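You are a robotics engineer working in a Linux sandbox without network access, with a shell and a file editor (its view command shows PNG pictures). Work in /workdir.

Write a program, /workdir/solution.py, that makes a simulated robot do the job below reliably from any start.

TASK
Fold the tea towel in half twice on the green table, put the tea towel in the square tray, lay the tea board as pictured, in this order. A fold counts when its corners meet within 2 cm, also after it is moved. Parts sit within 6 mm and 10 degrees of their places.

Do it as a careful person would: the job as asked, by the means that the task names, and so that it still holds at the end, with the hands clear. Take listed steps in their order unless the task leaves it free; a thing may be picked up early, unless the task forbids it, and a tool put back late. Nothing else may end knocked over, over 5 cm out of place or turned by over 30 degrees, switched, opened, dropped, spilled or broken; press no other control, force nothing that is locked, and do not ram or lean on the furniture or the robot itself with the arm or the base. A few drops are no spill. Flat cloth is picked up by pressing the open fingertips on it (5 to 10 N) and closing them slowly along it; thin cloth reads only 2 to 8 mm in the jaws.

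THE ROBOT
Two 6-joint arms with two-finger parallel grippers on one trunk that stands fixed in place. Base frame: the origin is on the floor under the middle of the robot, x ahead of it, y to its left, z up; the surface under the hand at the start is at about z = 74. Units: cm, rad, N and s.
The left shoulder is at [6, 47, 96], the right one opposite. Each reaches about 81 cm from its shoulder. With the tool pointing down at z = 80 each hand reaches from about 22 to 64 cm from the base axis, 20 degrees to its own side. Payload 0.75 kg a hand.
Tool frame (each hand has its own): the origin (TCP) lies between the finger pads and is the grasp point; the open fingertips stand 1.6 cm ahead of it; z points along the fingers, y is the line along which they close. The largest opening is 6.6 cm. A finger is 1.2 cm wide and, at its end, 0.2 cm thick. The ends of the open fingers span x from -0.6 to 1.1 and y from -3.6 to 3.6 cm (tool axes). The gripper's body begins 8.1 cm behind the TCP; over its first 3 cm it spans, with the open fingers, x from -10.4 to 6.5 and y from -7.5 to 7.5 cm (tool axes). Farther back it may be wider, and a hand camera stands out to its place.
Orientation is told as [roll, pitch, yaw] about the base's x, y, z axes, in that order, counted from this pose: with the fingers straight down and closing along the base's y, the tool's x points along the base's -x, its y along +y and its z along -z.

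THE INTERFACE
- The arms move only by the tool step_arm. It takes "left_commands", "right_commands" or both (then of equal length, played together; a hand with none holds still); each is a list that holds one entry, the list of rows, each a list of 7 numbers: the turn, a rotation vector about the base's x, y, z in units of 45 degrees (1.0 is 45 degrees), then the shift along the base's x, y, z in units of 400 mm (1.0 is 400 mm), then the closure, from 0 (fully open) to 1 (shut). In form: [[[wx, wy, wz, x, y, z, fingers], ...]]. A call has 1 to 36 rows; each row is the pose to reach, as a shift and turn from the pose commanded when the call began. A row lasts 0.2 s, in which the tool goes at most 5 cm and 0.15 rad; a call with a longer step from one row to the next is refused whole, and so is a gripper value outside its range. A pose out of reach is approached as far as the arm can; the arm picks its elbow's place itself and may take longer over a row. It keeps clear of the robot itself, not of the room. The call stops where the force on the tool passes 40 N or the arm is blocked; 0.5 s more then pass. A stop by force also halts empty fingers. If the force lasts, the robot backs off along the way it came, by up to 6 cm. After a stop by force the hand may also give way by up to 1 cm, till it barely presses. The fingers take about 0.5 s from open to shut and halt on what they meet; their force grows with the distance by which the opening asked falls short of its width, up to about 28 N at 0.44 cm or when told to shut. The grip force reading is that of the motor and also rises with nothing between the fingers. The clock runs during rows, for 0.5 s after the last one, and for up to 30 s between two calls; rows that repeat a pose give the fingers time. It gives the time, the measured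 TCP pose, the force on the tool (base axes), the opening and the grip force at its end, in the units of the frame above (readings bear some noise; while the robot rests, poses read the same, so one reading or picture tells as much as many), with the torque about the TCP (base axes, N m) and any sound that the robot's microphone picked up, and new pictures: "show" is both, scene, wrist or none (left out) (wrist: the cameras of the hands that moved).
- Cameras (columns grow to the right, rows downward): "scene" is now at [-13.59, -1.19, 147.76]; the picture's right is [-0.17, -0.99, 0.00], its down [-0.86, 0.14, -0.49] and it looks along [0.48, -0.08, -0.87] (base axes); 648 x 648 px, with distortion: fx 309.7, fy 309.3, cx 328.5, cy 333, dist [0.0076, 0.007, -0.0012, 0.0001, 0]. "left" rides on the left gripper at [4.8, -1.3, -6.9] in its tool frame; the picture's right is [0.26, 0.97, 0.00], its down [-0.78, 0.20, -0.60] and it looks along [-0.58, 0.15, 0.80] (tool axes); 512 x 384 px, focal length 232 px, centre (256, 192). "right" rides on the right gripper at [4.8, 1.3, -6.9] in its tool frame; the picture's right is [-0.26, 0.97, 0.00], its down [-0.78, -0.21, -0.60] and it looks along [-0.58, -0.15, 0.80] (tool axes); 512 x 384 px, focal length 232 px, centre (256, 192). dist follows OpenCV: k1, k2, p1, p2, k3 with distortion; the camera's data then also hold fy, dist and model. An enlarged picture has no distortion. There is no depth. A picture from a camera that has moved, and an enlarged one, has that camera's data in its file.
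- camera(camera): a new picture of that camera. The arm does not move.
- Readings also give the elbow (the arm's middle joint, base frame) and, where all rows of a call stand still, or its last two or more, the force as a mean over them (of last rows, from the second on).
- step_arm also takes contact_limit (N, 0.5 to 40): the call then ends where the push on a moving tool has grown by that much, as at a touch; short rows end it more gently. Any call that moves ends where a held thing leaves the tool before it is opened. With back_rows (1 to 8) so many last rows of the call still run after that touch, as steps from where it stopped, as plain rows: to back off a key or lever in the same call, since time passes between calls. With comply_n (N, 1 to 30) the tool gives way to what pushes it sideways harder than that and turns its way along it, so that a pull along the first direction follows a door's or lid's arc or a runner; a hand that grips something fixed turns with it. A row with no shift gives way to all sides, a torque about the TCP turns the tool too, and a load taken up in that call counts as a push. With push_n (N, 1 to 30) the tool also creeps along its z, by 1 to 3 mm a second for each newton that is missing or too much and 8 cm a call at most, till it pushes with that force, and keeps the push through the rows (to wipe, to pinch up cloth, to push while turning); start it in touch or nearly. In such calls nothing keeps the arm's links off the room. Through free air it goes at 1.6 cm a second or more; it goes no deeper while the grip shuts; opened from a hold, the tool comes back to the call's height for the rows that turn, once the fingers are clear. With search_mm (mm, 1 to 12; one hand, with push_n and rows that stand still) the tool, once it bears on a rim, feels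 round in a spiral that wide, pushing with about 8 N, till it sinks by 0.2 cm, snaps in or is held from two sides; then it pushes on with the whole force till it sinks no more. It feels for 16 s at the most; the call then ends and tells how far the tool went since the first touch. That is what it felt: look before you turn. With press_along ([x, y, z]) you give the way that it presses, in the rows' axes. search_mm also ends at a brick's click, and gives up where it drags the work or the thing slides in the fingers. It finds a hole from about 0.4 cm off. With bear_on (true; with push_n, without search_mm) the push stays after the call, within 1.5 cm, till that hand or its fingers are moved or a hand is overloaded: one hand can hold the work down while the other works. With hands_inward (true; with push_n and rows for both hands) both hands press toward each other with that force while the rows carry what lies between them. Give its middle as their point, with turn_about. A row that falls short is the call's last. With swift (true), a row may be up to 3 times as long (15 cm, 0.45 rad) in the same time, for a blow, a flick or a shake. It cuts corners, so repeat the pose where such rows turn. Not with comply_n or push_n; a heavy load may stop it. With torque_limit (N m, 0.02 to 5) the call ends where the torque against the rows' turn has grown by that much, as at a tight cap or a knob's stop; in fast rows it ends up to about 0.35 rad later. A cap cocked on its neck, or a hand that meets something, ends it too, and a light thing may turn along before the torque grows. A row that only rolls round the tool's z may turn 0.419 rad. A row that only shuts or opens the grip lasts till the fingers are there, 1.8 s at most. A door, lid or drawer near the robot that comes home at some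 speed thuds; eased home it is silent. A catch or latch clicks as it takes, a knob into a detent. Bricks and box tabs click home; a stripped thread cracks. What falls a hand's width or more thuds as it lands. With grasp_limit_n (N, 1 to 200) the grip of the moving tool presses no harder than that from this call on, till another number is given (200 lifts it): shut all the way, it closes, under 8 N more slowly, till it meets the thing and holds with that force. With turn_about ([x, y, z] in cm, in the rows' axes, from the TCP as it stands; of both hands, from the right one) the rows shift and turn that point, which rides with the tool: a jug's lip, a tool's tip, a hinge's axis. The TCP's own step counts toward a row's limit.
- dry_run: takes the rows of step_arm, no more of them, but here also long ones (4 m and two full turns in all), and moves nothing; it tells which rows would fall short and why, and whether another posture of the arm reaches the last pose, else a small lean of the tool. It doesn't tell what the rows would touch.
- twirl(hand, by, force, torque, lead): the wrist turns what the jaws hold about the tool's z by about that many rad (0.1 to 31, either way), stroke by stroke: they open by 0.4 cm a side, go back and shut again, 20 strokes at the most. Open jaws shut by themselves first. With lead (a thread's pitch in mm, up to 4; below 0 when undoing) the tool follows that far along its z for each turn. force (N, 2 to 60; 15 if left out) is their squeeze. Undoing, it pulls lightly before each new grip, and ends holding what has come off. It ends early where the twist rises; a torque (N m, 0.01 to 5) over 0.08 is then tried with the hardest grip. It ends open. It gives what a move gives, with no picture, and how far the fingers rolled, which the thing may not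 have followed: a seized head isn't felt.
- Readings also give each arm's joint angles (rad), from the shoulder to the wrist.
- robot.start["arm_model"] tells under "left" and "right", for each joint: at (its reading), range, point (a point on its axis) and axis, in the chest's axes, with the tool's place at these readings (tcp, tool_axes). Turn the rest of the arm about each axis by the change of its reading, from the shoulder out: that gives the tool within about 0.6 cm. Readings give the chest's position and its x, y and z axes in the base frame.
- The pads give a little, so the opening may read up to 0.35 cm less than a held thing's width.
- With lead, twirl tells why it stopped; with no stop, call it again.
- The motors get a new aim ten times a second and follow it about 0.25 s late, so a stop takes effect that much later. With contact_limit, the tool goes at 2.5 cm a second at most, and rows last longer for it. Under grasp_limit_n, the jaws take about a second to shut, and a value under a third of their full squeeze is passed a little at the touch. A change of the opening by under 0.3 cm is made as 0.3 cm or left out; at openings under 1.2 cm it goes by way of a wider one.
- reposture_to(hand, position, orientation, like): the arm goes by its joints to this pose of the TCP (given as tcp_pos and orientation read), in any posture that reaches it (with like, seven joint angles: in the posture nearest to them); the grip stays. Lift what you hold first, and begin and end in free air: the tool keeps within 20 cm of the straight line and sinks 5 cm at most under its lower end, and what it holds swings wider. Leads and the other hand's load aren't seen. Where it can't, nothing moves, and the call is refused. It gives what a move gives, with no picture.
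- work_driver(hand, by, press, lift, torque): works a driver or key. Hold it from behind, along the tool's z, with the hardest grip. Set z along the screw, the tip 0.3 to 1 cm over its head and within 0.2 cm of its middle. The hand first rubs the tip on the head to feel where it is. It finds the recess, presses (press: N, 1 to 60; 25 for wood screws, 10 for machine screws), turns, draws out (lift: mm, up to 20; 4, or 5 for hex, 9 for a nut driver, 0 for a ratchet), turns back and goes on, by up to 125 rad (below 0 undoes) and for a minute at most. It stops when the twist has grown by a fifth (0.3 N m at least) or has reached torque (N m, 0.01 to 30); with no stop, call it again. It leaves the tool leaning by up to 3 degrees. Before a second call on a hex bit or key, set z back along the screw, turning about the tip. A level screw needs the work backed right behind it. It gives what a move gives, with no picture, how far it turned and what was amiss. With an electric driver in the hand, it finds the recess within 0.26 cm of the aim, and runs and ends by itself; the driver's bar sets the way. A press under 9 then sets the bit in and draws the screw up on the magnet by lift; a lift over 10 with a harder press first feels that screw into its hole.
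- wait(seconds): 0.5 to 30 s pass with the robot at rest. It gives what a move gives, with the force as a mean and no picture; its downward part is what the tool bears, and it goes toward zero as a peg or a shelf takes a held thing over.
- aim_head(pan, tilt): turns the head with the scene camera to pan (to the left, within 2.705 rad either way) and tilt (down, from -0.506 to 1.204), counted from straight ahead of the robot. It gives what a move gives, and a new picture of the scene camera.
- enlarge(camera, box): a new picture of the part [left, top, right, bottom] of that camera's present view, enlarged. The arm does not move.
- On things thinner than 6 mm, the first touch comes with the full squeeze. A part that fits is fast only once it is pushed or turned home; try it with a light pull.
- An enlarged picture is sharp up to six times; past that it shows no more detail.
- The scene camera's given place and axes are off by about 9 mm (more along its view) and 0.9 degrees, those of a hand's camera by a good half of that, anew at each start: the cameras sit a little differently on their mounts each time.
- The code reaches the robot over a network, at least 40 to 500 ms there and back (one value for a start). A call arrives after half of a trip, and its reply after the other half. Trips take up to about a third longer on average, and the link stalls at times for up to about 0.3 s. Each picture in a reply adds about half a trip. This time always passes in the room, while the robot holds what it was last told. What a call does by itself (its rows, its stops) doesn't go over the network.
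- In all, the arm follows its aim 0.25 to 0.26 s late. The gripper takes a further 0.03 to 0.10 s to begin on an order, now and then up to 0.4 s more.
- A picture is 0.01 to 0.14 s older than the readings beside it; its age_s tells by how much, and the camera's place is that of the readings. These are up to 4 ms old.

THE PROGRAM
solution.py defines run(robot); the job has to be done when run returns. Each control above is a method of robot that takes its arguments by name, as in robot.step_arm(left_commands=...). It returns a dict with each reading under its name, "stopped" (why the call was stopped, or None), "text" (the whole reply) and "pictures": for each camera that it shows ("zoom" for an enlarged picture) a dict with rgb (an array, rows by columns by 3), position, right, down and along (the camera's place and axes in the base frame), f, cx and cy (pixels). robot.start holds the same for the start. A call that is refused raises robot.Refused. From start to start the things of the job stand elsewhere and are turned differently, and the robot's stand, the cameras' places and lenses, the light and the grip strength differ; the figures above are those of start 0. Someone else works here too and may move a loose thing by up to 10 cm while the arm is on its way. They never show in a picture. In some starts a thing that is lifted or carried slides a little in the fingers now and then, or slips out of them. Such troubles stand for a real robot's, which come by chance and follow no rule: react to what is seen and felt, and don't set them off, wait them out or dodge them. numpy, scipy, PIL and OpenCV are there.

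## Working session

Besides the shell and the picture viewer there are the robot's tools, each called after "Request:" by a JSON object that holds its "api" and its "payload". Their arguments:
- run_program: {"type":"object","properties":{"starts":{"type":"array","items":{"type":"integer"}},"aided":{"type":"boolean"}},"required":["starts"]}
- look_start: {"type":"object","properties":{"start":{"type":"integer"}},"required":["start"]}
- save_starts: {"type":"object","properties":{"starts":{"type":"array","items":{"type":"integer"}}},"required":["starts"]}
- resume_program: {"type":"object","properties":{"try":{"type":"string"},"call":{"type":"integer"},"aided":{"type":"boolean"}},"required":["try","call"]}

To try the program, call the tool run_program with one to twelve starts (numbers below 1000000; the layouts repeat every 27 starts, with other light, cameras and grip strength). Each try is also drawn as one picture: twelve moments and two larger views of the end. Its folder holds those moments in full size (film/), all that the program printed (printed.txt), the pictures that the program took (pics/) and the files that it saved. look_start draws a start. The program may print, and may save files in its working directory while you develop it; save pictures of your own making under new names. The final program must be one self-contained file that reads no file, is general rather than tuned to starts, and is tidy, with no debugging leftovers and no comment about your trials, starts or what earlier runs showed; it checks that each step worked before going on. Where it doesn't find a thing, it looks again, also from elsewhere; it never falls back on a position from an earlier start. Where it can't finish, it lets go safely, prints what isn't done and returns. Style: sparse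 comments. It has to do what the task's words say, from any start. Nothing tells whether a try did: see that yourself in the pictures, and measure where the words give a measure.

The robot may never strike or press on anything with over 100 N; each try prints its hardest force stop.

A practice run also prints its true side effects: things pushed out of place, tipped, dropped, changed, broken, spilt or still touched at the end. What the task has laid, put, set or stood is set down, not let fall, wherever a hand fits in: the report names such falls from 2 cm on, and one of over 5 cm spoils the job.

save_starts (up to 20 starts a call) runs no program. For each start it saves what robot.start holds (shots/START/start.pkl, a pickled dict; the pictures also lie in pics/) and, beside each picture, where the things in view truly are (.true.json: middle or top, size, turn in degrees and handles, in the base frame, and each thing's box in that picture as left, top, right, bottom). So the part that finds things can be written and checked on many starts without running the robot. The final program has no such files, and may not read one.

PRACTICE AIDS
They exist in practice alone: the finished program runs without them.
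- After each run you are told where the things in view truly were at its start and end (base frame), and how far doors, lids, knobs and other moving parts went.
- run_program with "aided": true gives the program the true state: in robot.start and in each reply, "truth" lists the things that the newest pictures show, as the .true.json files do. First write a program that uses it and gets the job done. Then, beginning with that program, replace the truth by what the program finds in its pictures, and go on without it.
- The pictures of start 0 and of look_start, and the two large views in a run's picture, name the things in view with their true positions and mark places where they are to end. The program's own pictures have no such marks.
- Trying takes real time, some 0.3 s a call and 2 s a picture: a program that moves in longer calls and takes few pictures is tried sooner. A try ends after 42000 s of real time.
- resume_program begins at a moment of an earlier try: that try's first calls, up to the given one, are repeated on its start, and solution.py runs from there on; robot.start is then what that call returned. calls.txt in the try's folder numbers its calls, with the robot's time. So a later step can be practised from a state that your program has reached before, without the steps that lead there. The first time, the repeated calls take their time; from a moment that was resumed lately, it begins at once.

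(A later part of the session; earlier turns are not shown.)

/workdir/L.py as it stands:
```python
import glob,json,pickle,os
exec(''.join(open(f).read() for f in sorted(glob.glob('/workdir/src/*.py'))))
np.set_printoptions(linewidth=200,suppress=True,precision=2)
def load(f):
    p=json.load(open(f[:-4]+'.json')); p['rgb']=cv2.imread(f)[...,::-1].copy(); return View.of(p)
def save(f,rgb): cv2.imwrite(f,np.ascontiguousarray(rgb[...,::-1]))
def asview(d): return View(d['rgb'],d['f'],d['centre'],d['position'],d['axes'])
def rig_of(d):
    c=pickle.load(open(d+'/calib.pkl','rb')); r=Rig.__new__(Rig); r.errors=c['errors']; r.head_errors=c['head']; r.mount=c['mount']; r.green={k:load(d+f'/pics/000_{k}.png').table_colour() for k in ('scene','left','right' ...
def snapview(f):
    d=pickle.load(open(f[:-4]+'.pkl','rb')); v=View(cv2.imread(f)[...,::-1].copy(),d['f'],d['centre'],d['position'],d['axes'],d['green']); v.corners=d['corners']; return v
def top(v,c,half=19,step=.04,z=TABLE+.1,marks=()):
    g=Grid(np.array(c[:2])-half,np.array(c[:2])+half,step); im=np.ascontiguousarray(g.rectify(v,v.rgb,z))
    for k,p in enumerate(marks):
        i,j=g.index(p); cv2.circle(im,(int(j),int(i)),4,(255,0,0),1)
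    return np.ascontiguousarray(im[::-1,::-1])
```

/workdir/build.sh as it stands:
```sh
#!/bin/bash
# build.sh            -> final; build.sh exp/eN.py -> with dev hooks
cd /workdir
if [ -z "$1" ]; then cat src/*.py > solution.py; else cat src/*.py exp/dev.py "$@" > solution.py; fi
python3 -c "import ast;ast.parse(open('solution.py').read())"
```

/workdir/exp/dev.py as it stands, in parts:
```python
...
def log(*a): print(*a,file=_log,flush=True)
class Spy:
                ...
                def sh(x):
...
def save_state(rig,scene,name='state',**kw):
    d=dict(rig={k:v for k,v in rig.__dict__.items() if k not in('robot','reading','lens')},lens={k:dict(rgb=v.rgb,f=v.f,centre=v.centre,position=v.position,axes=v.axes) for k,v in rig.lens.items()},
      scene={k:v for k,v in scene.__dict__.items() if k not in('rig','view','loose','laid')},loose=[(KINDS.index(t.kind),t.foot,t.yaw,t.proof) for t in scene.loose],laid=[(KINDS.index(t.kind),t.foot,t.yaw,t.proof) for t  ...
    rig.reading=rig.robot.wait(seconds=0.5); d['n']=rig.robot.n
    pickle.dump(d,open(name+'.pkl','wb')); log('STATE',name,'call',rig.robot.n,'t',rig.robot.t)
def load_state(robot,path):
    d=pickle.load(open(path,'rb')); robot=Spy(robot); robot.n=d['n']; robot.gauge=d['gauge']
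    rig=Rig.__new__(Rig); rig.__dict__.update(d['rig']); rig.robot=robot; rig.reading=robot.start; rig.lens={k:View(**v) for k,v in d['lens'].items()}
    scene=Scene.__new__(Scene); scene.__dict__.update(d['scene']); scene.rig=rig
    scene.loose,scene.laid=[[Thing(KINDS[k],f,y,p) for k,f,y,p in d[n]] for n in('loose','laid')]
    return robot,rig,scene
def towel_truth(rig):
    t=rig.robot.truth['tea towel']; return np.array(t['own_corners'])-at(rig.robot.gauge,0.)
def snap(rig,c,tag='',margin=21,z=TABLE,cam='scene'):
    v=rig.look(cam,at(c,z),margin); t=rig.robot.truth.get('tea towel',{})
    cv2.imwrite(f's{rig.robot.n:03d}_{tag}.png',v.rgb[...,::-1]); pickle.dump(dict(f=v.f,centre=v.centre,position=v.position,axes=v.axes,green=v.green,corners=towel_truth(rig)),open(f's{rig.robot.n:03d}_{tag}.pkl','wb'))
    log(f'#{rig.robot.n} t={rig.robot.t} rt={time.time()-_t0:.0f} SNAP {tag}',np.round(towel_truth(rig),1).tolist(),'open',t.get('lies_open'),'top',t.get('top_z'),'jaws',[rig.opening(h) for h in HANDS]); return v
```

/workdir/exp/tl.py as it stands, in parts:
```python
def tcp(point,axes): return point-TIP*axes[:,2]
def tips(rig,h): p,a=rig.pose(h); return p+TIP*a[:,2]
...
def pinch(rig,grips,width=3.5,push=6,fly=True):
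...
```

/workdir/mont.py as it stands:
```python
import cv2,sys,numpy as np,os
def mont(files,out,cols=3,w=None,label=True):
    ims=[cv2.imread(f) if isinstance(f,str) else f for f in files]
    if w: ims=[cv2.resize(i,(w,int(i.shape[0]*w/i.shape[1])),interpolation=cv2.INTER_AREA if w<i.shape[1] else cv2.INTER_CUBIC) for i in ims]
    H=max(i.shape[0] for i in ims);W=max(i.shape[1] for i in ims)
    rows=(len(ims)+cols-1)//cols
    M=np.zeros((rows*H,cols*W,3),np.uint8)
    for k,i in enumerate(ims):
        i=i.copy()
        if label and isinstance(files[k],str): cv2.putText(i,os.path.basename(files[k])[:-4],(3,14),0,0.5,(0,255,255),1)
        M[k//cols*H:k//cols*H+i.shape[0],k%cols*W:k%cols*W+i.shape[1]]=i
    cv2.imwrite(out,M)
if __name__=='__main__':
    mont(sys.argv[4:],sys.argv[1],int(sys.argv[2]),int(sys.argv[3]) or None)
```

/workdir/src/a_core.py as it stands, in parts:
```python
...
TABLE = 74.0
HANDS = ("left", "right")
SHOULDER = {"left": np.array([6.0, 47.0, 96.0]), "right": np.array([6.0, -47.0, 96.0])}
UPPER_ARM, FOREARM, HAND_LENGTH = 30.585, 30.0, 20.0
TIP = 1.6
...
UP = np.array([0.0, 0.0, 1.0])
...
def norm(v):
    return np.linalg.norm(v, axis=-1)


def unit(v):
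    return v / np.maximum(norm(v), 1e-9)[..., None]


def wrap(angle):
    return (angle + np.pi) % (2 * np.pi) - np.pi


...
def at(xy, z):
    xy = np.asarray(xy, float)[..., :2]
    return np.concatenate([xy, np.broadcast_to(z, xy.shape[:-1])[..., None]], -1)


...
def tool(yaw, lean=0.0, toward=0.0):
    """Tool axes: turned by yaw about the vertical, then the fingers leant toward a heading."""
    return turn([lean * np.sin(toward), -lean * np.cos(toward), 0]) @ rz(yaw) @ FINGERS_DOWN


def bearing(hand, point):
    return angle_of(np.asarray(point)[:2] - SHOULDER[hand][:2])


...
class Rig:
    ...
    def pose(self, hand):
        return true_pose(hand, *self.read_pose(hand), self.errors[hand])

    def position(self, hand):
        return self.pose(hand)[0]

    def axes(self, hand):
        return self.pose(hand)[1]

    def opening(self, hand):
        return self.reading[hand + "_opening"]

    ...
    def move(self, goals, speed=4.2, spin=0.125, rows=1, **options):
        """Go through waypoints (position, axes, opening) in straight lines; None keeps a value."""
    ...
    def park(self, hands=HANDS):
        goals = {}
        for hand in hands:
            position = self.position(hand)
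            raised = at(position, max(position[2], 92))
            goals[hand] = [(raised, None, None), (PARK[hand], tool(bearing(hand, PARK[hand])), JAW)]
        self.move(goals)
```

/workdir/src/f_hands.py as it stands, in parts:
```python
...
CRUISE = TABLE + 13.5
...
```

View /workdir/pics/a.png

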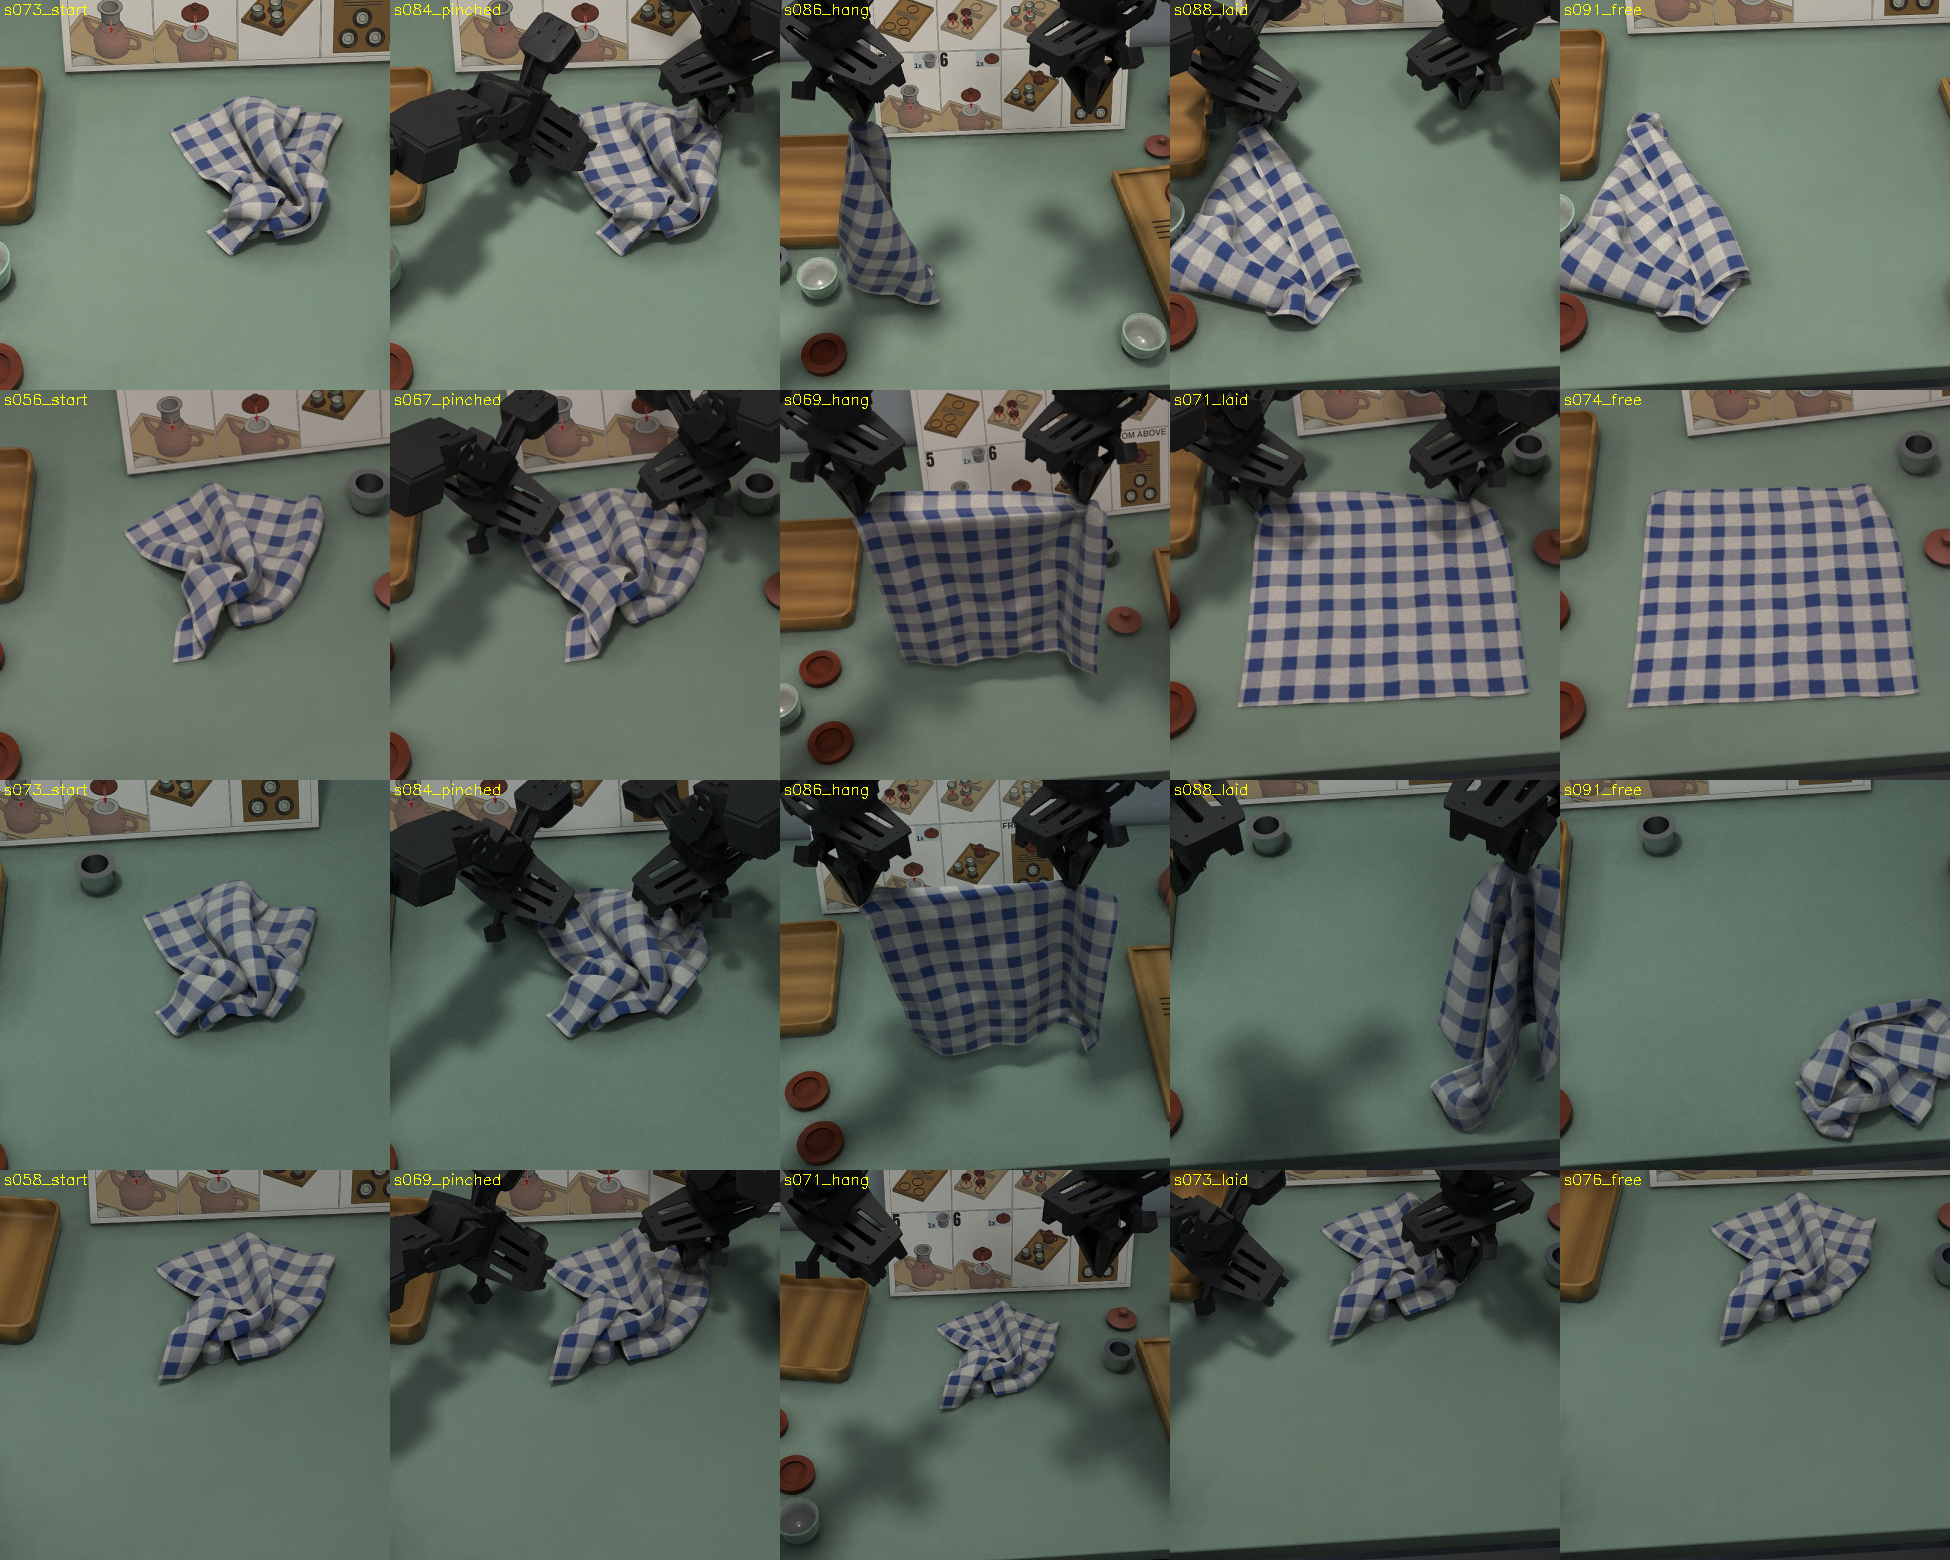

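```bash
cd /workdir && sed -i 's/g=Grid(np.array(c\[:2\])-half,np.array(c\[:2\])+half,step)/g=Grid(np.array(c[:2])-half,np.array(c[:2])+half-step\/2,step)/' L.py && python3 - <<'EOF'
from L import *
v=snapview('runs/014_start12/s074_free.png'); print(v.rgb.shape)
a=top(v,[44,-1],18,.05,marks=v.corners)
cs=[snapview(f) for f in sorted(glob.glob('runs/014_start12/s*corner.png'))]
T=[top(c,c.corners[k],4.5,.025,marks=c.corners) for k,c in enumerate(cs)]
save('pics/a.png',np.hstack([a,np.vstack([np.hstack([T[3],T[2]]),np.hstack([T[0],T[1]])])]))
EOF
```

```text
(648, 648, 3)
```

View /workdir/pics/a.png

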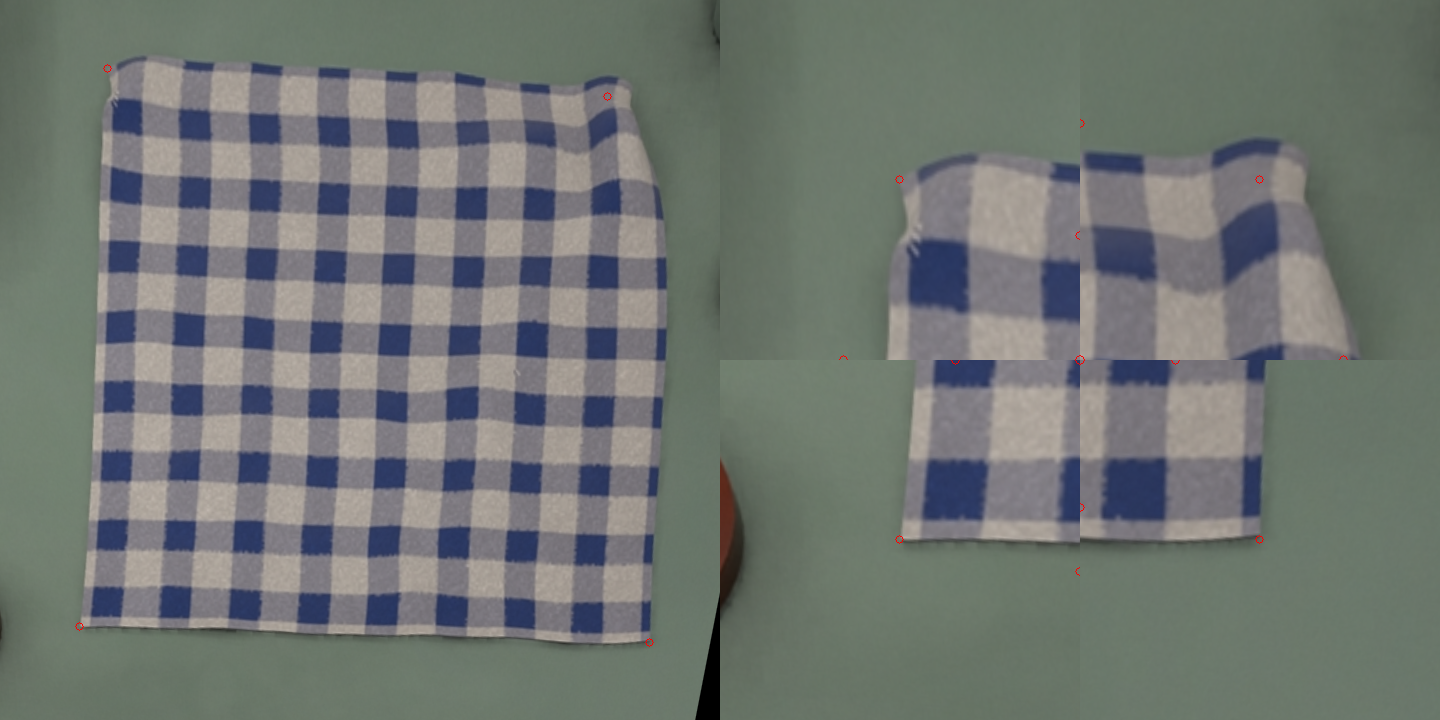

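```bash
cd /workdir
cat > exp/e9.py <<'EOF'
def run(robot):
    robot,rig,scene=load_state(robot,'/workdir/runs/014_start12/flat.pkl'); c=np.array([44,-1.])
    snap(rig,c,'start')
    # name, inset x, inset y, closing direction for the left corner (deg from x), width
    for name,ix,iy,ang,w in (('A',2.1,2.1,45,3.5),('B',2.2,2.2,-45,3.5),('C',2.4,1.2,0,3.5),('E',0.9,1.5,0,3.5),('F',1.8,1.2,0,2.4)):
        C=towel_truth(rig); G={}
        for h,k,s in (('left',0,1),('right',1,-1)):
            xy=C[k,:2]+[ix,-s*iy]; yaw=s*np.radians(ang)-np.pi/2; yaw=bearing(h,xy)+wrap(2*(yaw-bearing(h,xy)))/2
            G[h]=(xy,tool(yaw))
        log('VARIANT',name); pinch(rig,G,w,fly=name=='A')
        T={h:tips(rig,h) for h in HANDS}
        for h in HANDS: snap(rig,T[h],name+'grip'+h[0],4,cam=h)
        rig.move({h:[(tcp(T[h]+[1,0,4],G[h][1]),None,None),(tcp(T[h]+[4,0,11],G[h][1]),None,None)] for h in HANDS},speed=2)
        snap(rig,[32,-1],name+'up',17,TABLE+7)
        rig.move({h:[(tcp(T[h]+[1,0,4],G[h][1]),None,None),(tcp(T[h]+[0,0,.4],G[h][1]),None,None)] for h in HANDS},speed=2)
        rig.move({h:[(None,None,w),(None,None,w),(rig.position(h)+4*UP,None,None)] for h in HANDS},rows=2)
        snap(rig,[32,-1],name+'down',17)
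EOF
./build.sh exp/tl.py exp/e9.py
```

```text
(no output)
```

Request:
{"api": "resume_program", "payload": {"try": "014_start12", "call": 75, "aided": true}}

```text
start 12: the program ran to its end; ended at 225 s after 57 calls; force stops 5, the hardest at 46 N; side effects: none; picture: runs/015_start12/film.png
truly, at the start (base frame, cm): tea towel middle [51.9, -4.1, 75.9], its own corners [[40.7, 2.4, 74.1], [49.9, -7.0, 74.1], [60.7, -13.7, 74.1], [59.0, 7.4, 74.1]], 41% lying open; green table top [58.8, 20.0, 74.0], turned 90.0 degrees; basket top [60.7, 28.7, 74.5], turned -91.0 degrees; bamboo tea board middle [45.1, -38.1, 75.1], turned -93.0 degrees; cup stand middle [30.6, 36.6, 74.6], turned -101.0 degrees; celadon cup middle [43.6, 34.9, 76.0], turned -97.0 degrees; cup stand middle [42.5, 22.1, 74.6], turned 40.0 degrees; celadon cup middle [44.8, 10.2, 76.0], turned -109.0 degrees; cup stand middle [30.8, 19.5, 74.6], turned -65.0 degrees; celadon cup middle [34.9, 2.5, 76.0], turned -146.0 degrees; small clay pot middle [77.4, -43.5, 76.8], turned -147.0 degrees; steel infuser middle [60.8, -20.6, 75.8], turned 132.0 degrees; clay lid middle [47.4, -21.7, 75.5], turned -87.0 degrees; square tray middle [60.7, 28.7, 75.5], turned -91.0 degrees; thumb nut middle [35.8, 43.0, 74.5], turned -90.0 degrees; thumb nut middle [30.8, 43.0, 74.5], turned -90.0 degrees
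truly, at the end (base frame, cm): tea towel middle [40.1, -8.0, 74.6], its own corners [[25.0, -0.1, 74.4], [31.2, -13.6, 74.1], [52.2, -18.3, 74.1], [52.0, 7.0, 74.1]], 77% lying open; green table top [58.8, 20.0, 74.0], turned 90.0 degrees; basket top [60.7, 28.7, 74.5], turned -91.0 degrees; bamboo tea board middle [45.1, -38.1, 75.1], turned -93.0 degrees; cup stand middle [30.6, 36.6, 74.6], turned -101.0 degrees; celadon cup middle [43.6, 34.9, 76.0], turned -97.0 degrees; cup stand middle [42.5, 22.1, 74.6], turned 40.0 degrees; celadon cup middle [29.2, 29.1, 76.0], turned -110.0 degrees; cup stand middle [30.8, 19.5, 74.6], turned -65.0 degrees; celadon cup middle [35.6, 26.2, 76.0], turned -125.0 degrees; small clay pot middle [77.4, -43.5, 76.8], turned -147.0 degrees; steel infuser middle [60.8, -20.6, 75.8], turned 132.0 degrees; clay lid middle [47.4, -21.7, 75.5], turned -87.0 degrees; square tray middle [60.7, 28.7, 75.5], turned -91.0 degrees; thumb nut middle [30.8, 43.0, 74.5], turned -90.0 degrees; thumb nut middle [35.8, 43.0, 74.5], turned -90.0 degrees
```

```bash
cd /workdir; cut -c1-200 runs/015_start12/log.txt; cat runs/015_start12/calls.txt | tail -60 | cut -c1-200 | head -30;  python3 mont.py pics/a.png 4 360 $(ls runs/015_start12/s*.png | grep -v start.png | head -12)
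```

```text
#76 t=123.8 rt=364 SNAP start [[30.6, 13.0, 74.1], [29.8, -15.5, 74.1], [57.1, -13.4, 74.1], [58.5, 11.6, 74.1]] open 0.96 top 75.5 jaws [6.61, 6.55]
VARIANT A
   hover left [ 0.09 -0.15  0.78]
   hover right [ 0.1  -0.02  0.65]
   push left [ 0.24 -0.37  0.09] [-5.8, 7.7, 12.1] 3.47
   push right [0.29 0.21 0.26] [-3.3, -4.8, 9.4] 3.49
   shut left [ 0.38 -0.83  0.09] [-3.2, 0.3, 9.7] 0.27 t 143.8 rt 460
   shut right [0.46 0.43 0.28] [-2.2, -2.7, 9.3] 0.25 t 143.8 rt 460
#82 t=143.8 rt=463 SNAP Agripl [[30.3, 11.6, 74.7], [29.8, -14.7, 74.2], [56.3, -14.2, 74.1], [57.9, 11.6, 74.1]] open 0.85 top 75.7 jaws [0.27, 0.25]
#83 t=143.8 rt=464 SNAP Agripr [[30.3, 11.6, 74.7], [29.8, -14.7, 74.2], [56.3, -14.2, 74.1], [57.9, 11.6, 74.1]] open 0.85 top 75.7 jaws [0.27, 0.25]
#85 t=146.1 rt=477 SNAP Aup [[33.8, 11.8, 85.3], [33.9, -14.3, 83.1], [55.3, -14.2, 74.1], [57.1, 11.3, 74.1]] open 0.72 top 85.8 jaws [0.27, 0.27]
#88 t=150.3 rt=501 SNAP Adown [[29.4, 12.3, 75.0], [28.5, -15.1, 74.1], [55.2, -14.2, 74.1], [57.0, 11.3, 74.1]] open 0.93 top 75.5 jaws [3.47, 3.55]
VARIANT B
   hover left [0.1  0.04 0.76]
   hover right [-0.05 -0.02  0.78]
   push left [ 0.27 -0.24  0.1 ] [-5.5, 7.6, 12.4] 3.53
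   push right [-0.02  0.1   0.28] [-2.6, -4.5, 12.2] 3.4
   shut left [ 0.45 -0.56  0.08] [-3.0, 4.6, 9.7] 0.0 t 165.7 rt 589
   shut right [-0.02  0.16  0.28] [-1.1, -1.1, 11.1] 0.25 t 165.7 rt 589
#93 t=165.7 rt=591 SNAP Bgripl [[31.1, 10.2, 74.1], [29.5, -13.6, 74.1], [54.9, -14.3, 74.1], [56.8, 11.0, 74.1]] open 0.92 top 75.5 jaws [0.0, 0.25]
#94 t=165.7 rt=592 SNAP Bgripr [[31.1, 10.2, 74.1], [29.5, -13.6, 74.1], [54.9, -14.3, 74.1], [56.8, 11.0, 74.1]] open 0.92 top 75.5 jaws [0.0, 0.25]
#96 t=167.8 rt=611 SNAP Bup [[27.4, 7.6, 74.6], [33.7, -13.5, 83.4], [55.2, -14.5, 74.1], [55.1, 10.7, 74.1]] open 0.85 top 85.6 jaws [0.0, 0.25]
#99 t=172.2 rt=639 SNAP Bdown [[27.5, 8.7, 74.7], [28.0, -14.9, 74.1], [54.8, -15.1, 74.1], [55.1, 10.6, 74.1]] open 0.93 top 76.1 jaws [3.49, 3.55]
VARIANT C
   hover left [0.59 0.97 0.53]
   hover right [-0.06 -0.94  0.32]
   [call 102 stopped] stopped in row 4 (right hand): the force on the tool passed its limit at 40 N (the reading
   push left [0.83 0.87 0.47] [1.7, -0.7, 2.4] 3.49
   push right [ 0.06 -0.94  0.27] [-1.8, -0.5, 4.2] 3.49
   shut left [1.31 0.55 0.13] [-1.8, 7.1, 10.6] 0.0 t 186.0 rt 698
   shut right [ 0.57 -0.98  0.23] [0.1, -5.4, 10.0] 0.25 t 186.0 rt 698
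#104 t=186.0 rt=700 SNAP Cgripl [[28.0, 9.3, 74.5], [30.0, -14.9, 74.0], [54.3, -15.6, 74.1], [55.2, 10.2, 74.1]] open 0.91 top 76.1 jaws [0.0, 0.25]
#105 t=186.0 rt=701 SNAP Cgripr [[28.0, 9.3, 74.5], [30.0, -14.9, 74.0], [54.3, -15.6, 74.1], [55.2, 10.2, 74.1]] open 0.91 top 76.1 jaws [0.0, 0.25]
#107 t=188.1 rt=715 SNAP Cup [[26.2, 5.7, 74.5], [33.5, -14.9, 84.0], [53.7, -16.0, 74.1], [53.9, 9.6, 74.1]] open 0.81 top 86.6 jaws [0.0, 0.23]
#110 t=192.3 rt=738 SNAP Cdown [[26.2, 6.1, 74.6], [29.2, -14.5, 74.1], [53.9, -15.9, 74.1], [53.9, 9.6, 74.1]] open 0.89 top 76.7 jaws [3.49, 3.55]
VARIANT E
   [call 111 stopped] stopped in row 2 (left hand): the force on the tool passed its limit at 40 N (the readings
   [call 112 stopped] stopped in row 2 (right hand): the force on the tool passed its limit at 46 N (the reading
   hover left [3.36 3.25 1.69]
   hover right [ 1.34 -2.7   1.4 ]
   push left [3.41 3.07 0.72] [-1.8, 3.7, 3.7] 3.49
   push right [ 1.45 -2.58  0.27] [-1.4, -3.5, 4.2] 3.55
   shut left [3.74 2.83 0.45] [1.9, 2.7, 8.2] 0.0 t 199.4 rt 772
   shut right [ 1.77 -2.61  0.24] [-0.7, -3.9, 10.4] 0.23 t 199.4 rt 772
#115 t=199.4 rt=773 SNAP Egripl [[26.2, 6.8, 74.6], [31.2, -14.6, 74.0], [53.6, -16.6, 74.1], [53.9, 9.2, 74.1]] open 0.89 top 76.5 jaws [0.0, 0.23]
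#116 t=199.4 rt=774 SNAP Egripr [[26.2, 6.8, 74.6], [31.2, -14.6, 74.0], [53.6, -16.6, 74.1], [53.9, 9.2, 74.1]] open 0.89 top 76.5 jaws [0.0, 0.23]
#118 t=201.5 rt=790 SNAP Eup [[25.8, 3.9, 74.5], [35.0, -15.0, 84.0], [52.9, -17.2, 74.1], [53.3, 8.3, 74.1]] open 0.77 top 87.0 jaws [0.0, 0.23]
#121 t=205.9 rt=817 SNAP Edown [[25.7, 4.4, 74.5], [30.3, -15.5, 74.1], [53.0, -17.3, 74.1], [53.3, 8.3, 74.1]] open 0.83 top 77.6 jaws [3.49, 3.55]
VARIANT F
   [call 122 stopped] stopped in row 2 (left hand): the force on the tool passed its limit at 43 N (the readings
   [call 123 stopped] stopped in row 2 (left hand): the force on the tool passed its limit at 41 N (the readings
   hover left [3.84 3.75 1.88]
   hover right [ 1.05 -2.21  1.71]
   push left [4.07 3.57 1.08] [-0.8, 1.5, 3.5] 2.41
   push right [ 1.33 -2.03  0.77] [-1.3, -2.3, 3.8] 2.45
   shut left [4.41 3.33 0.29] [-4.0, 10.3, 9.8] 0.0 t 218.3 rt 895
   shut right [ 1.6  -2.1   0.24] [1.9, -2.0, 9.8] 0.32 t 218.3 rt 895
#126 t=218.3 rt=897 SNAP Fgripl [[25.6, 4.7, 74.5], [30.4, -15.7, 74.1], [52.9, -17.4, 74.1], [53.3, 8.1, 74.1]] open 0.84 top 77.4 jaws [0.0, 0.32]
#127 t=218.3 rt=898 SNAP Fgripr [[25.6, 4.7, 74.5], [30.4, -15.7, 74.1], [52.9, -17.4, 74.1], [53.3, 8.1, 74.1]] open 0.84 top 77.4 jaws [0.0, 0.32]
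#129 t=220.4 rt=918 SNAP Fup [[25.0, -0.1, 74.5], [36.2, -16.0, 79.2], [52.0, -18.3, 74.1], [51.9, 7.3, 74.1]] open 0.72 top 85.6 jaws [0.0, 0.16]
#132 t=224.4 rt=950 SNAP Fdown [[24.8, 0.1, 74.4], [31.0, -13.4, 74.1], [52.0, -18.1, 74.1], [51.8, 7.2, 74.1]] open 0.77 top 78.0 jaws [2.39, 2.36]
73 122.6 s step_arm
74 122.7 s enlarge
75 123.8 s wait
76 123.8 s enlarge
77 127.2 s step_arm
78 128.2 s step_arm
79 129.1 s step_arm
80 130.9 s step_arm
81 143.8 s step_arm
82 144.0 s enlarge
83 144.1 s enlarge
84 146.1 s step_arm
85 146.1 s enlarge
86 147.9 s step_arm
87 150.3 s step_arm
88 150.3 s enlarge
89 153.6 s step_arm
90 154.6 s step_arm
91 156.3 s step_arm
92 165.7 s step_arm
93 165.8 s enlarge
94 165.8 s enlarge
95 167.8 s step_arm
96 167.9 s enlarge
97 169.7 s step_arm
98 172.2 s step_arm
99 172.3 s enlarge
100 174.4 s step_arm
101 175.4 s step_arm
102 176.6 s step_arm
```

View /workdir/pics/a.png

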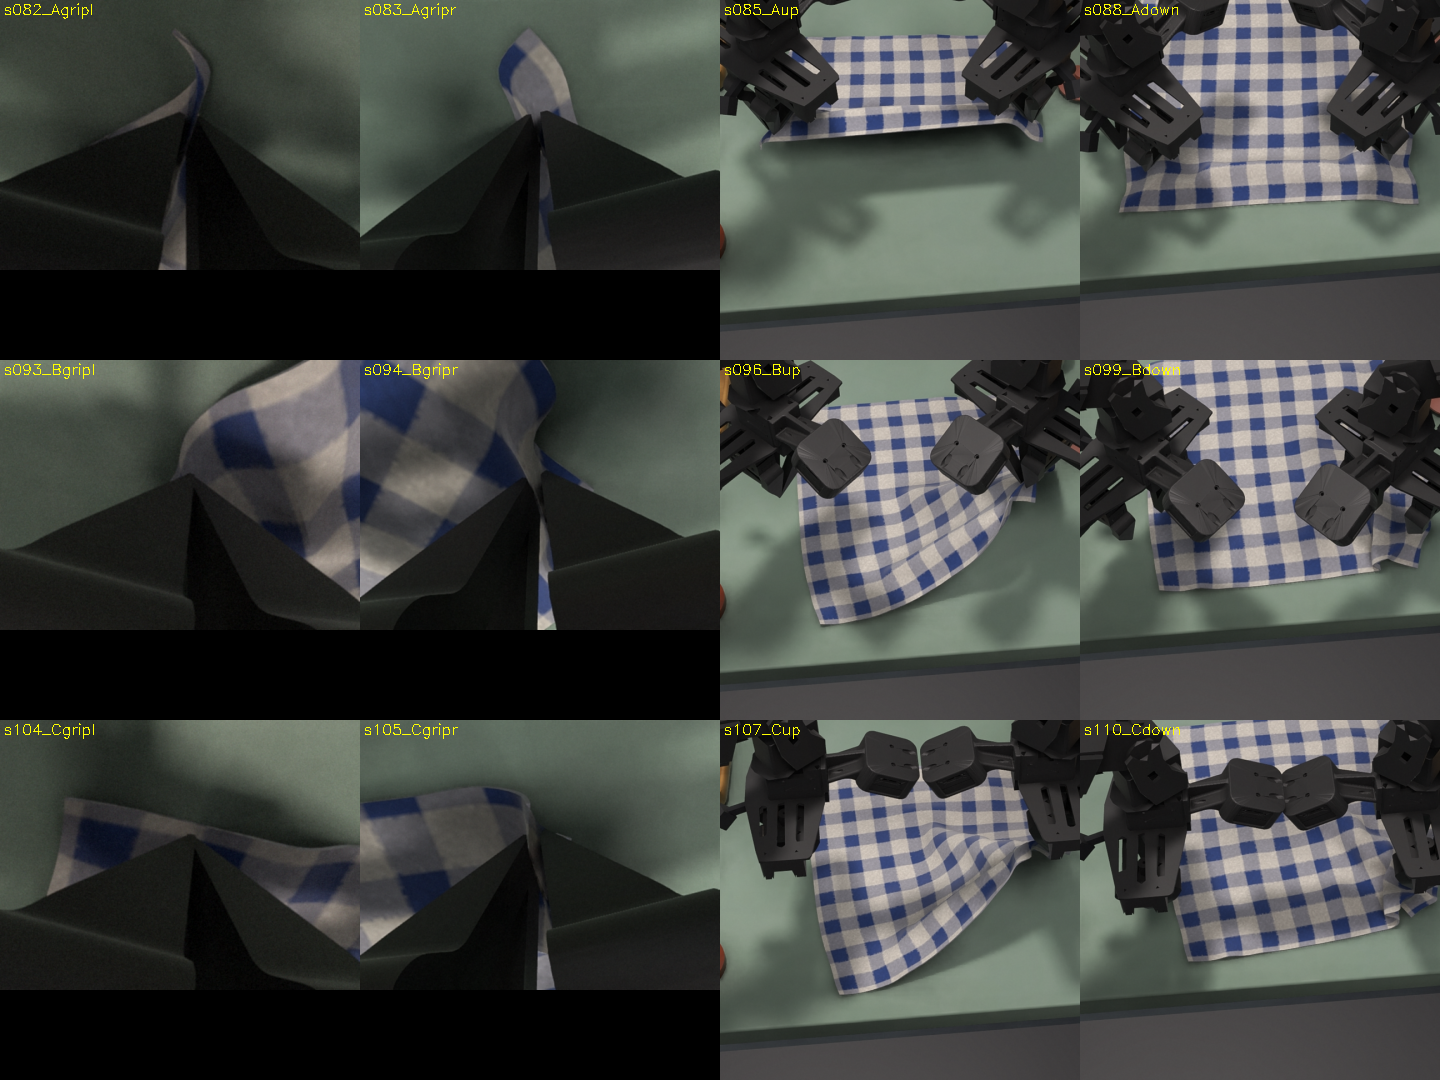

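```bash
cd /workdir
cat > exp/tl.py <<'EOF'
import os
def slot():
    for k in range(20):
        try: os.mkdir(f'/workdir/slots/{k}'); log('SLOT',k,time.strftime('%X')); return k
        except FileExistsError: pass
def tcp(point,axes): return point-TIP*axes[:,2]
def tips(rig,h): p,a=rig.pose(h); return p+TIP*a[:,2]
def easy_axes(hand,point,yaw,least=0):
    for lean in np.arange(least,1.0,0.04):
        a=tool(yaw,lean,yaw)
        if norm(tcp(point,a)-HAND_LENGTH*a[:,2]-SHOULDER[hand])<58: break
    return a
def tell(rig,tag,grips):
    for h in grips: log(f'   #{rig.robot.n}',tag,h,tips(rig,h)-at(grips[h][0],TABLE),'tilt %.1f'%np.degrees(rig.axes(h)[2,1]),rig.reading[h+'_ft_force'],rig.opening(h),'t',rig.robot.t,'rt',round(time.time()-_t0))
DOWN=dict(press_along=[0,0,-1])
def pinch(rig,grips,width=3.5,push=6,fly=True,shift={},rows=4):
    if fly: rig.move({h:[(at(rig.position(h),max(rig.position(h)[2],CRUISE)),None,None),(tcp(at(xy,TABLE+10),a),a,width),(tcp(at(xy,TABLE+3.5),a),a,width)] for h,(xy,a) in grips.items()})
    rig.move({h:[(tcp(at(xy,TABLE+2),a),a,width)] for h,(xy,a) in grips.items()},rows=2)
    rig.move({h:[(tcp(at(xy,TABLE+.7),a),a,width)] for h,(xy,a) in grips.items()},rows=2)
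    tell(rig,'hover',grips)
    rig.move({h:[(None,None,None)] for h in grips},rows=5,push_n=push,**DOWN); tell(rig,'push',grips)
    rig.move({h:[(rig.position(h)+at(shift.get(h,[0,0]),0.),None,0.)] for h in grips},rows=rows,push_n=push,grasp_limit_n=200,**DOWN); tell(rig,'shut',grips)
def steer(rig,paths,axes,**k):
    return rig.move({h:[(tcp(p,axes[h]),axes[h],None) for p in P] for h,P in paths.items()},**k)
def release(rig,hands,w=2.5,shift={}):
    rig.move({h:[(rig.position(h)+at(shift.get(h,[0,0]),0.),None,w)] for h in hands},rows=3)
    rig.move({h:[(rig.position(h)+5*UP,None,None)] for h in hands},rows=2)
EOF
cat > exp/e10.py <<'EOF'
def run(robot):
    robot,rig,scene=load_state(robot,'/workdir/runs/014_start12/flat.pkl'); c=np.array([40,-1.]); k=slot()
    snap(rig,c,'start'); S={'left':1,'right':-1}; C=towel_truth(rig); C={'left':C[0,:2],'right':C[1,:2]}
    ix,iy,yaw,lean,w=((1.9,1.9,45,0.3,3.0),(2.0,1.4,80,0.45,3.0))[k]
    A={h:tool(-s*np.radians(yaw),lean,-s*np.radians(yaw)) for h,s in S.items()}
    G={h:(C[h]+[ix,-s*iy],A[h]) for h,s in S.items()}
    inward=w/2*np.cos(np.radians(yaw)); sh={h:np.array([0,-s*inward]) for h,s in S.items()}
    pinch(rig,G,w,shift=sh)
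    half=28.5/2-iy-inward-.15; x0=29.5; L=28.5-ix-w/2
    P=lambda h,x,z:np.array([x0+x,-1+S[h]*half,TABLE+z])
    steer(rig,{h:[tips(rig,h)+[1,0,4],P(h,12,20),P(h,12,L+2),P(h,0,L+2)] for h in S},A,speed=2.5); snap(rig,[x0,-1],'hang',22,TABLE+15)
    steer(rig,{h:[P(h,x,z) for x,z in((-1,L+.5),(4,L-3),(14,L-11),(16,L-13.5))] for h in S},A,speed=2); snap(rig,c,'half')
    B=towel_truth(rig); B={'left':B[3,:2],'right':B[2,:2]}; mid=(B['left']+B['right'])/2; v=unit(B['left']-B['right']); u=np.array([v[1],-v[0]])
    end=ix+(w/2 if k else inward)*0
    Q=lambda h,x,z:at(mid+x*u+S[h]*half*v,TABLE+z)
    steer(rig,{h:[Q(h,x,z) for x,z in((12,8),(7,4),(end+1,1.8),(end,.6))] for h in S},A,speed=1.5); snap(rig,c,'over')
    for h in S: log(h,tips(rig,h)-Q(h,end,0)); snap(rig,tips(rig,h),'over'+h[0],5,cam=h)
    rig.move({h:[(None,None,None)] for h in S},rows=3,push_n=2,**DOWN)
    rig.move({h:[(rig.position(h)-at(sh[h],0.),None,w)] for h in S},rows=3,push_n=2,**DOWN); snap(rig,c,'opened')
    rig.move({h:[(rig.position(h)+5*UP,None,None)] for h in S},rows=2); rig.park(); snap(rig,c,'fold1'); save_state(rig,scene,'fold1')
EOF
./build.sh exp/tl.py exp/e10.py; rm -rf slots; mkdir slots; chmod 777 slots
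```

```text
(no output)
```

Request:
{"api": "resume_program", "payload": {"try": "014_start12", "call": 75, "aided": true}}

```text
start 12: the program ran to its end; ended at 154 s after 21 calls; force stops 0; side effects: none; picture: runs/016_start12/film.png
truly, at the start (base frame, cm): tea towel middle [51.9, -4.1, 75.9], its own corners [[40.7, 2.4, 74.1], [49.9, -7.0, 74.1], [60.7, -13.7, 74.1], [59.0, 7.4, 74.1]], 41% lying open; green table top [58.8, 20.0, 74.0], turned 90.0 degrees; basket top [60.7, 28.7, 74.5], turned -91.0 degrees; bamboo tea board middle [45.1, -38.1, 75.1], turned -93.0 degrees; cup stand middle [30.6, 36.6, 74.6], turned -101.0 degrees; celadon cup middle [43.6, 34.9, 76.0], turned -97.0 degrees; cup stand middle [42.5, 22.1, 74.6], turned 40.0 degrees; celadon cup middle [44.8, 10.2, 76.0], turned -109.0 degrees; cup stand middle [30.8, 19.5, 74.6], turned -65.0 degrees; celadon cup middle [34.9, 2.5, 76.0], turned -146.0 degrees; small clay pot middle [77.4, -43.5, 76.8], turned -147.0 degrees; steel infuser middle [60.8, -20.6, 75.8], turned 132.0 degrees; clay lid middle [47.4, -21.7, 75.5], turned -87.0 degrees; square tray middle [60.7, 28.7, 75.5], turned -91.0 degrees; thumb nut middle [35.8, 43.0, 74.5], turned -90.0 degrees; thumb nut middle [30.8, 43.0, 74.5], turned -90.0 degrees
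truly, at the end (base frame, cm): tea towel middle [36.6, 10.5, 75.1], its own corners [[28.3, 15.1, 74.4], [23.7, 11.1, 76.2], [46.9, -2.8, 74.4], [27.9, 11.2, 74.1]], 34% lying open; green table top [58.8, 20.0, 74.0], turned 90.0 degrees; basket top [60.7, 28.7, 74.5], turned -91.0 degrees; bamboo tea board middle [45.1, -38.1, 75.1], turned -93.0 degrees; cup stand middle [30.6, 36.6, 74.6], turned -101.0 degrees; celadon cup middle [43.6, 34.9, 76.0], turned -97.0 degrees; cup stand middle [42.5, 22.1, 74.6], turned 40.0 degrees; celadon cup middle [29.2, 29.1, 76.0], turned -110.0 degrees; cup stand middle [30.8, 19.8, 74.6], turned -65.0 degrees; celadon cup middle [35.6, 26.2, 76.0], turned -125.0 degrees; small clay pot middle [77.4, -43.5, 76.8], turned -147.0 degrees; steel infuser middle [60.8, -20.6, 75.8], turned 132.0 degrees; clay lid middle [47.4, -21.7, 75.5], turned -87.0 degrees; thumb nut middle [30.8, 43.0, 74.5], turned -90.0 degrees; thumb nut middle [30.8, 48.0, 74.5], turned -90.0 degrees; thumb nut middle [35.8, 43.0, 74.5], turned -90.0 degrees
```

Request:
{"api": "resume_program", "payload": {"try": "014_start12", "call": 75, "aided": true}}

```text
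start 12: the program ran to its end; ended at 153 s after 21 calls; force stops 0; side effects: none; picture: runs/017_start12/film.png
truly, at the start (base frame, cm): tea towel middle [51.9, -4.1, 75.9], its own corners [[40.7, 2.4, 74.1], [49.9, -7.0, 74.1], [60.7, -13.7, 74.1], [59.0, 7.4, 74.1]], 41% lying open; green table top [58.8, 20.0, 74.0], turned 90.0 degrees; basket top [60.7, 28.7, 74.5], turned -91.0 degrees; bamboo tea board middle [45.1, -38.1, 75.1], turned -93.0 degrees; cup stand middle [30.6, 36.6, 74.6], turned -101.0 degrees; celadon cup middle [43.6, 34.9, 76.0], turned -97.0 degrees; cup stand middle [42.5, 22.1, 74.6], turned 40.0 degrees; celadon cup middle [44.8, 10.2, 76.0], turned -109.0 degrees; cup stand middle [30.8, 19.5, 74.6], turned -65.0 degrees; celadon cup middle [34.9, 2.5, 76.0], turned -146.0 degrees; small clay pot middle [77.4, -43.5, 76.8], turned -147.0 degrees; steel infuser middle [60.8, -20.6, 75.8], turned 132.0 degrees; clay lid middle [47.4, -21.7, 75.5], turned -87.0 degrees; square tray middle [60.7, 28.7, 75.5], turned -91.0 degrees; thumb nut middle [35.8, 43.0, 74.5], turned -90.0 degrees; thumb nut middle [30.8, 43.0, 74.5], turned -90.0 degrees
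truly, at the end (base frame, cm): tea towel middle [37.3, -2.2, 74.3], its own corners [[34.8, 12.5, 74.9], [30.4, -15.4, 74.7], [27.8, -14.5, 75.2], [35.7, 11.1, 74.1]], 53% lying open; green table top [58.8, 20.0, 74.0], turned 90.0 degrees; basket top [60.7, 28.7, 74.5], turned -91.0 degrees; bamboo tea board middle [45.1, -38.1, 75.1], turned -93.0 degrees; cup stand middle [30.6, 36.6, 74.6], turned -101.0 degrees; celadon cup middle [43.6, 34.9, 76.0], turned -97.0 degrees; cup stand middle [42.5, 22.1, 74.6], turned 40.0 degrees; celadon cup middle [29.2, 29.1, 76.0], turned -110.0 degrees; cup stand middle [30.8, 19.5, 74.6], turned -65.0 degrees; celadon cup middle [35.6, 26.2, 76.0], turned -125.0 degrees; small clay pot middle [77.4, -43.5, 76.8], turned -147.0 degrees; steel infuser middle [60.8, -20.6, 75.8], turned 132.0 degrees; clay lid middle [47.4, -21.7, 75.5], turned -87.0 degrees; thumb nut middle [30.8, 43.0, 74.5], turned -90.0 degrees; thumb nut middle [30.8, 48.0, 74.5], turned -90.0 degrees; thumb nut middle [35.8, 43.0, 74.5], turned -90.0 degrees
```

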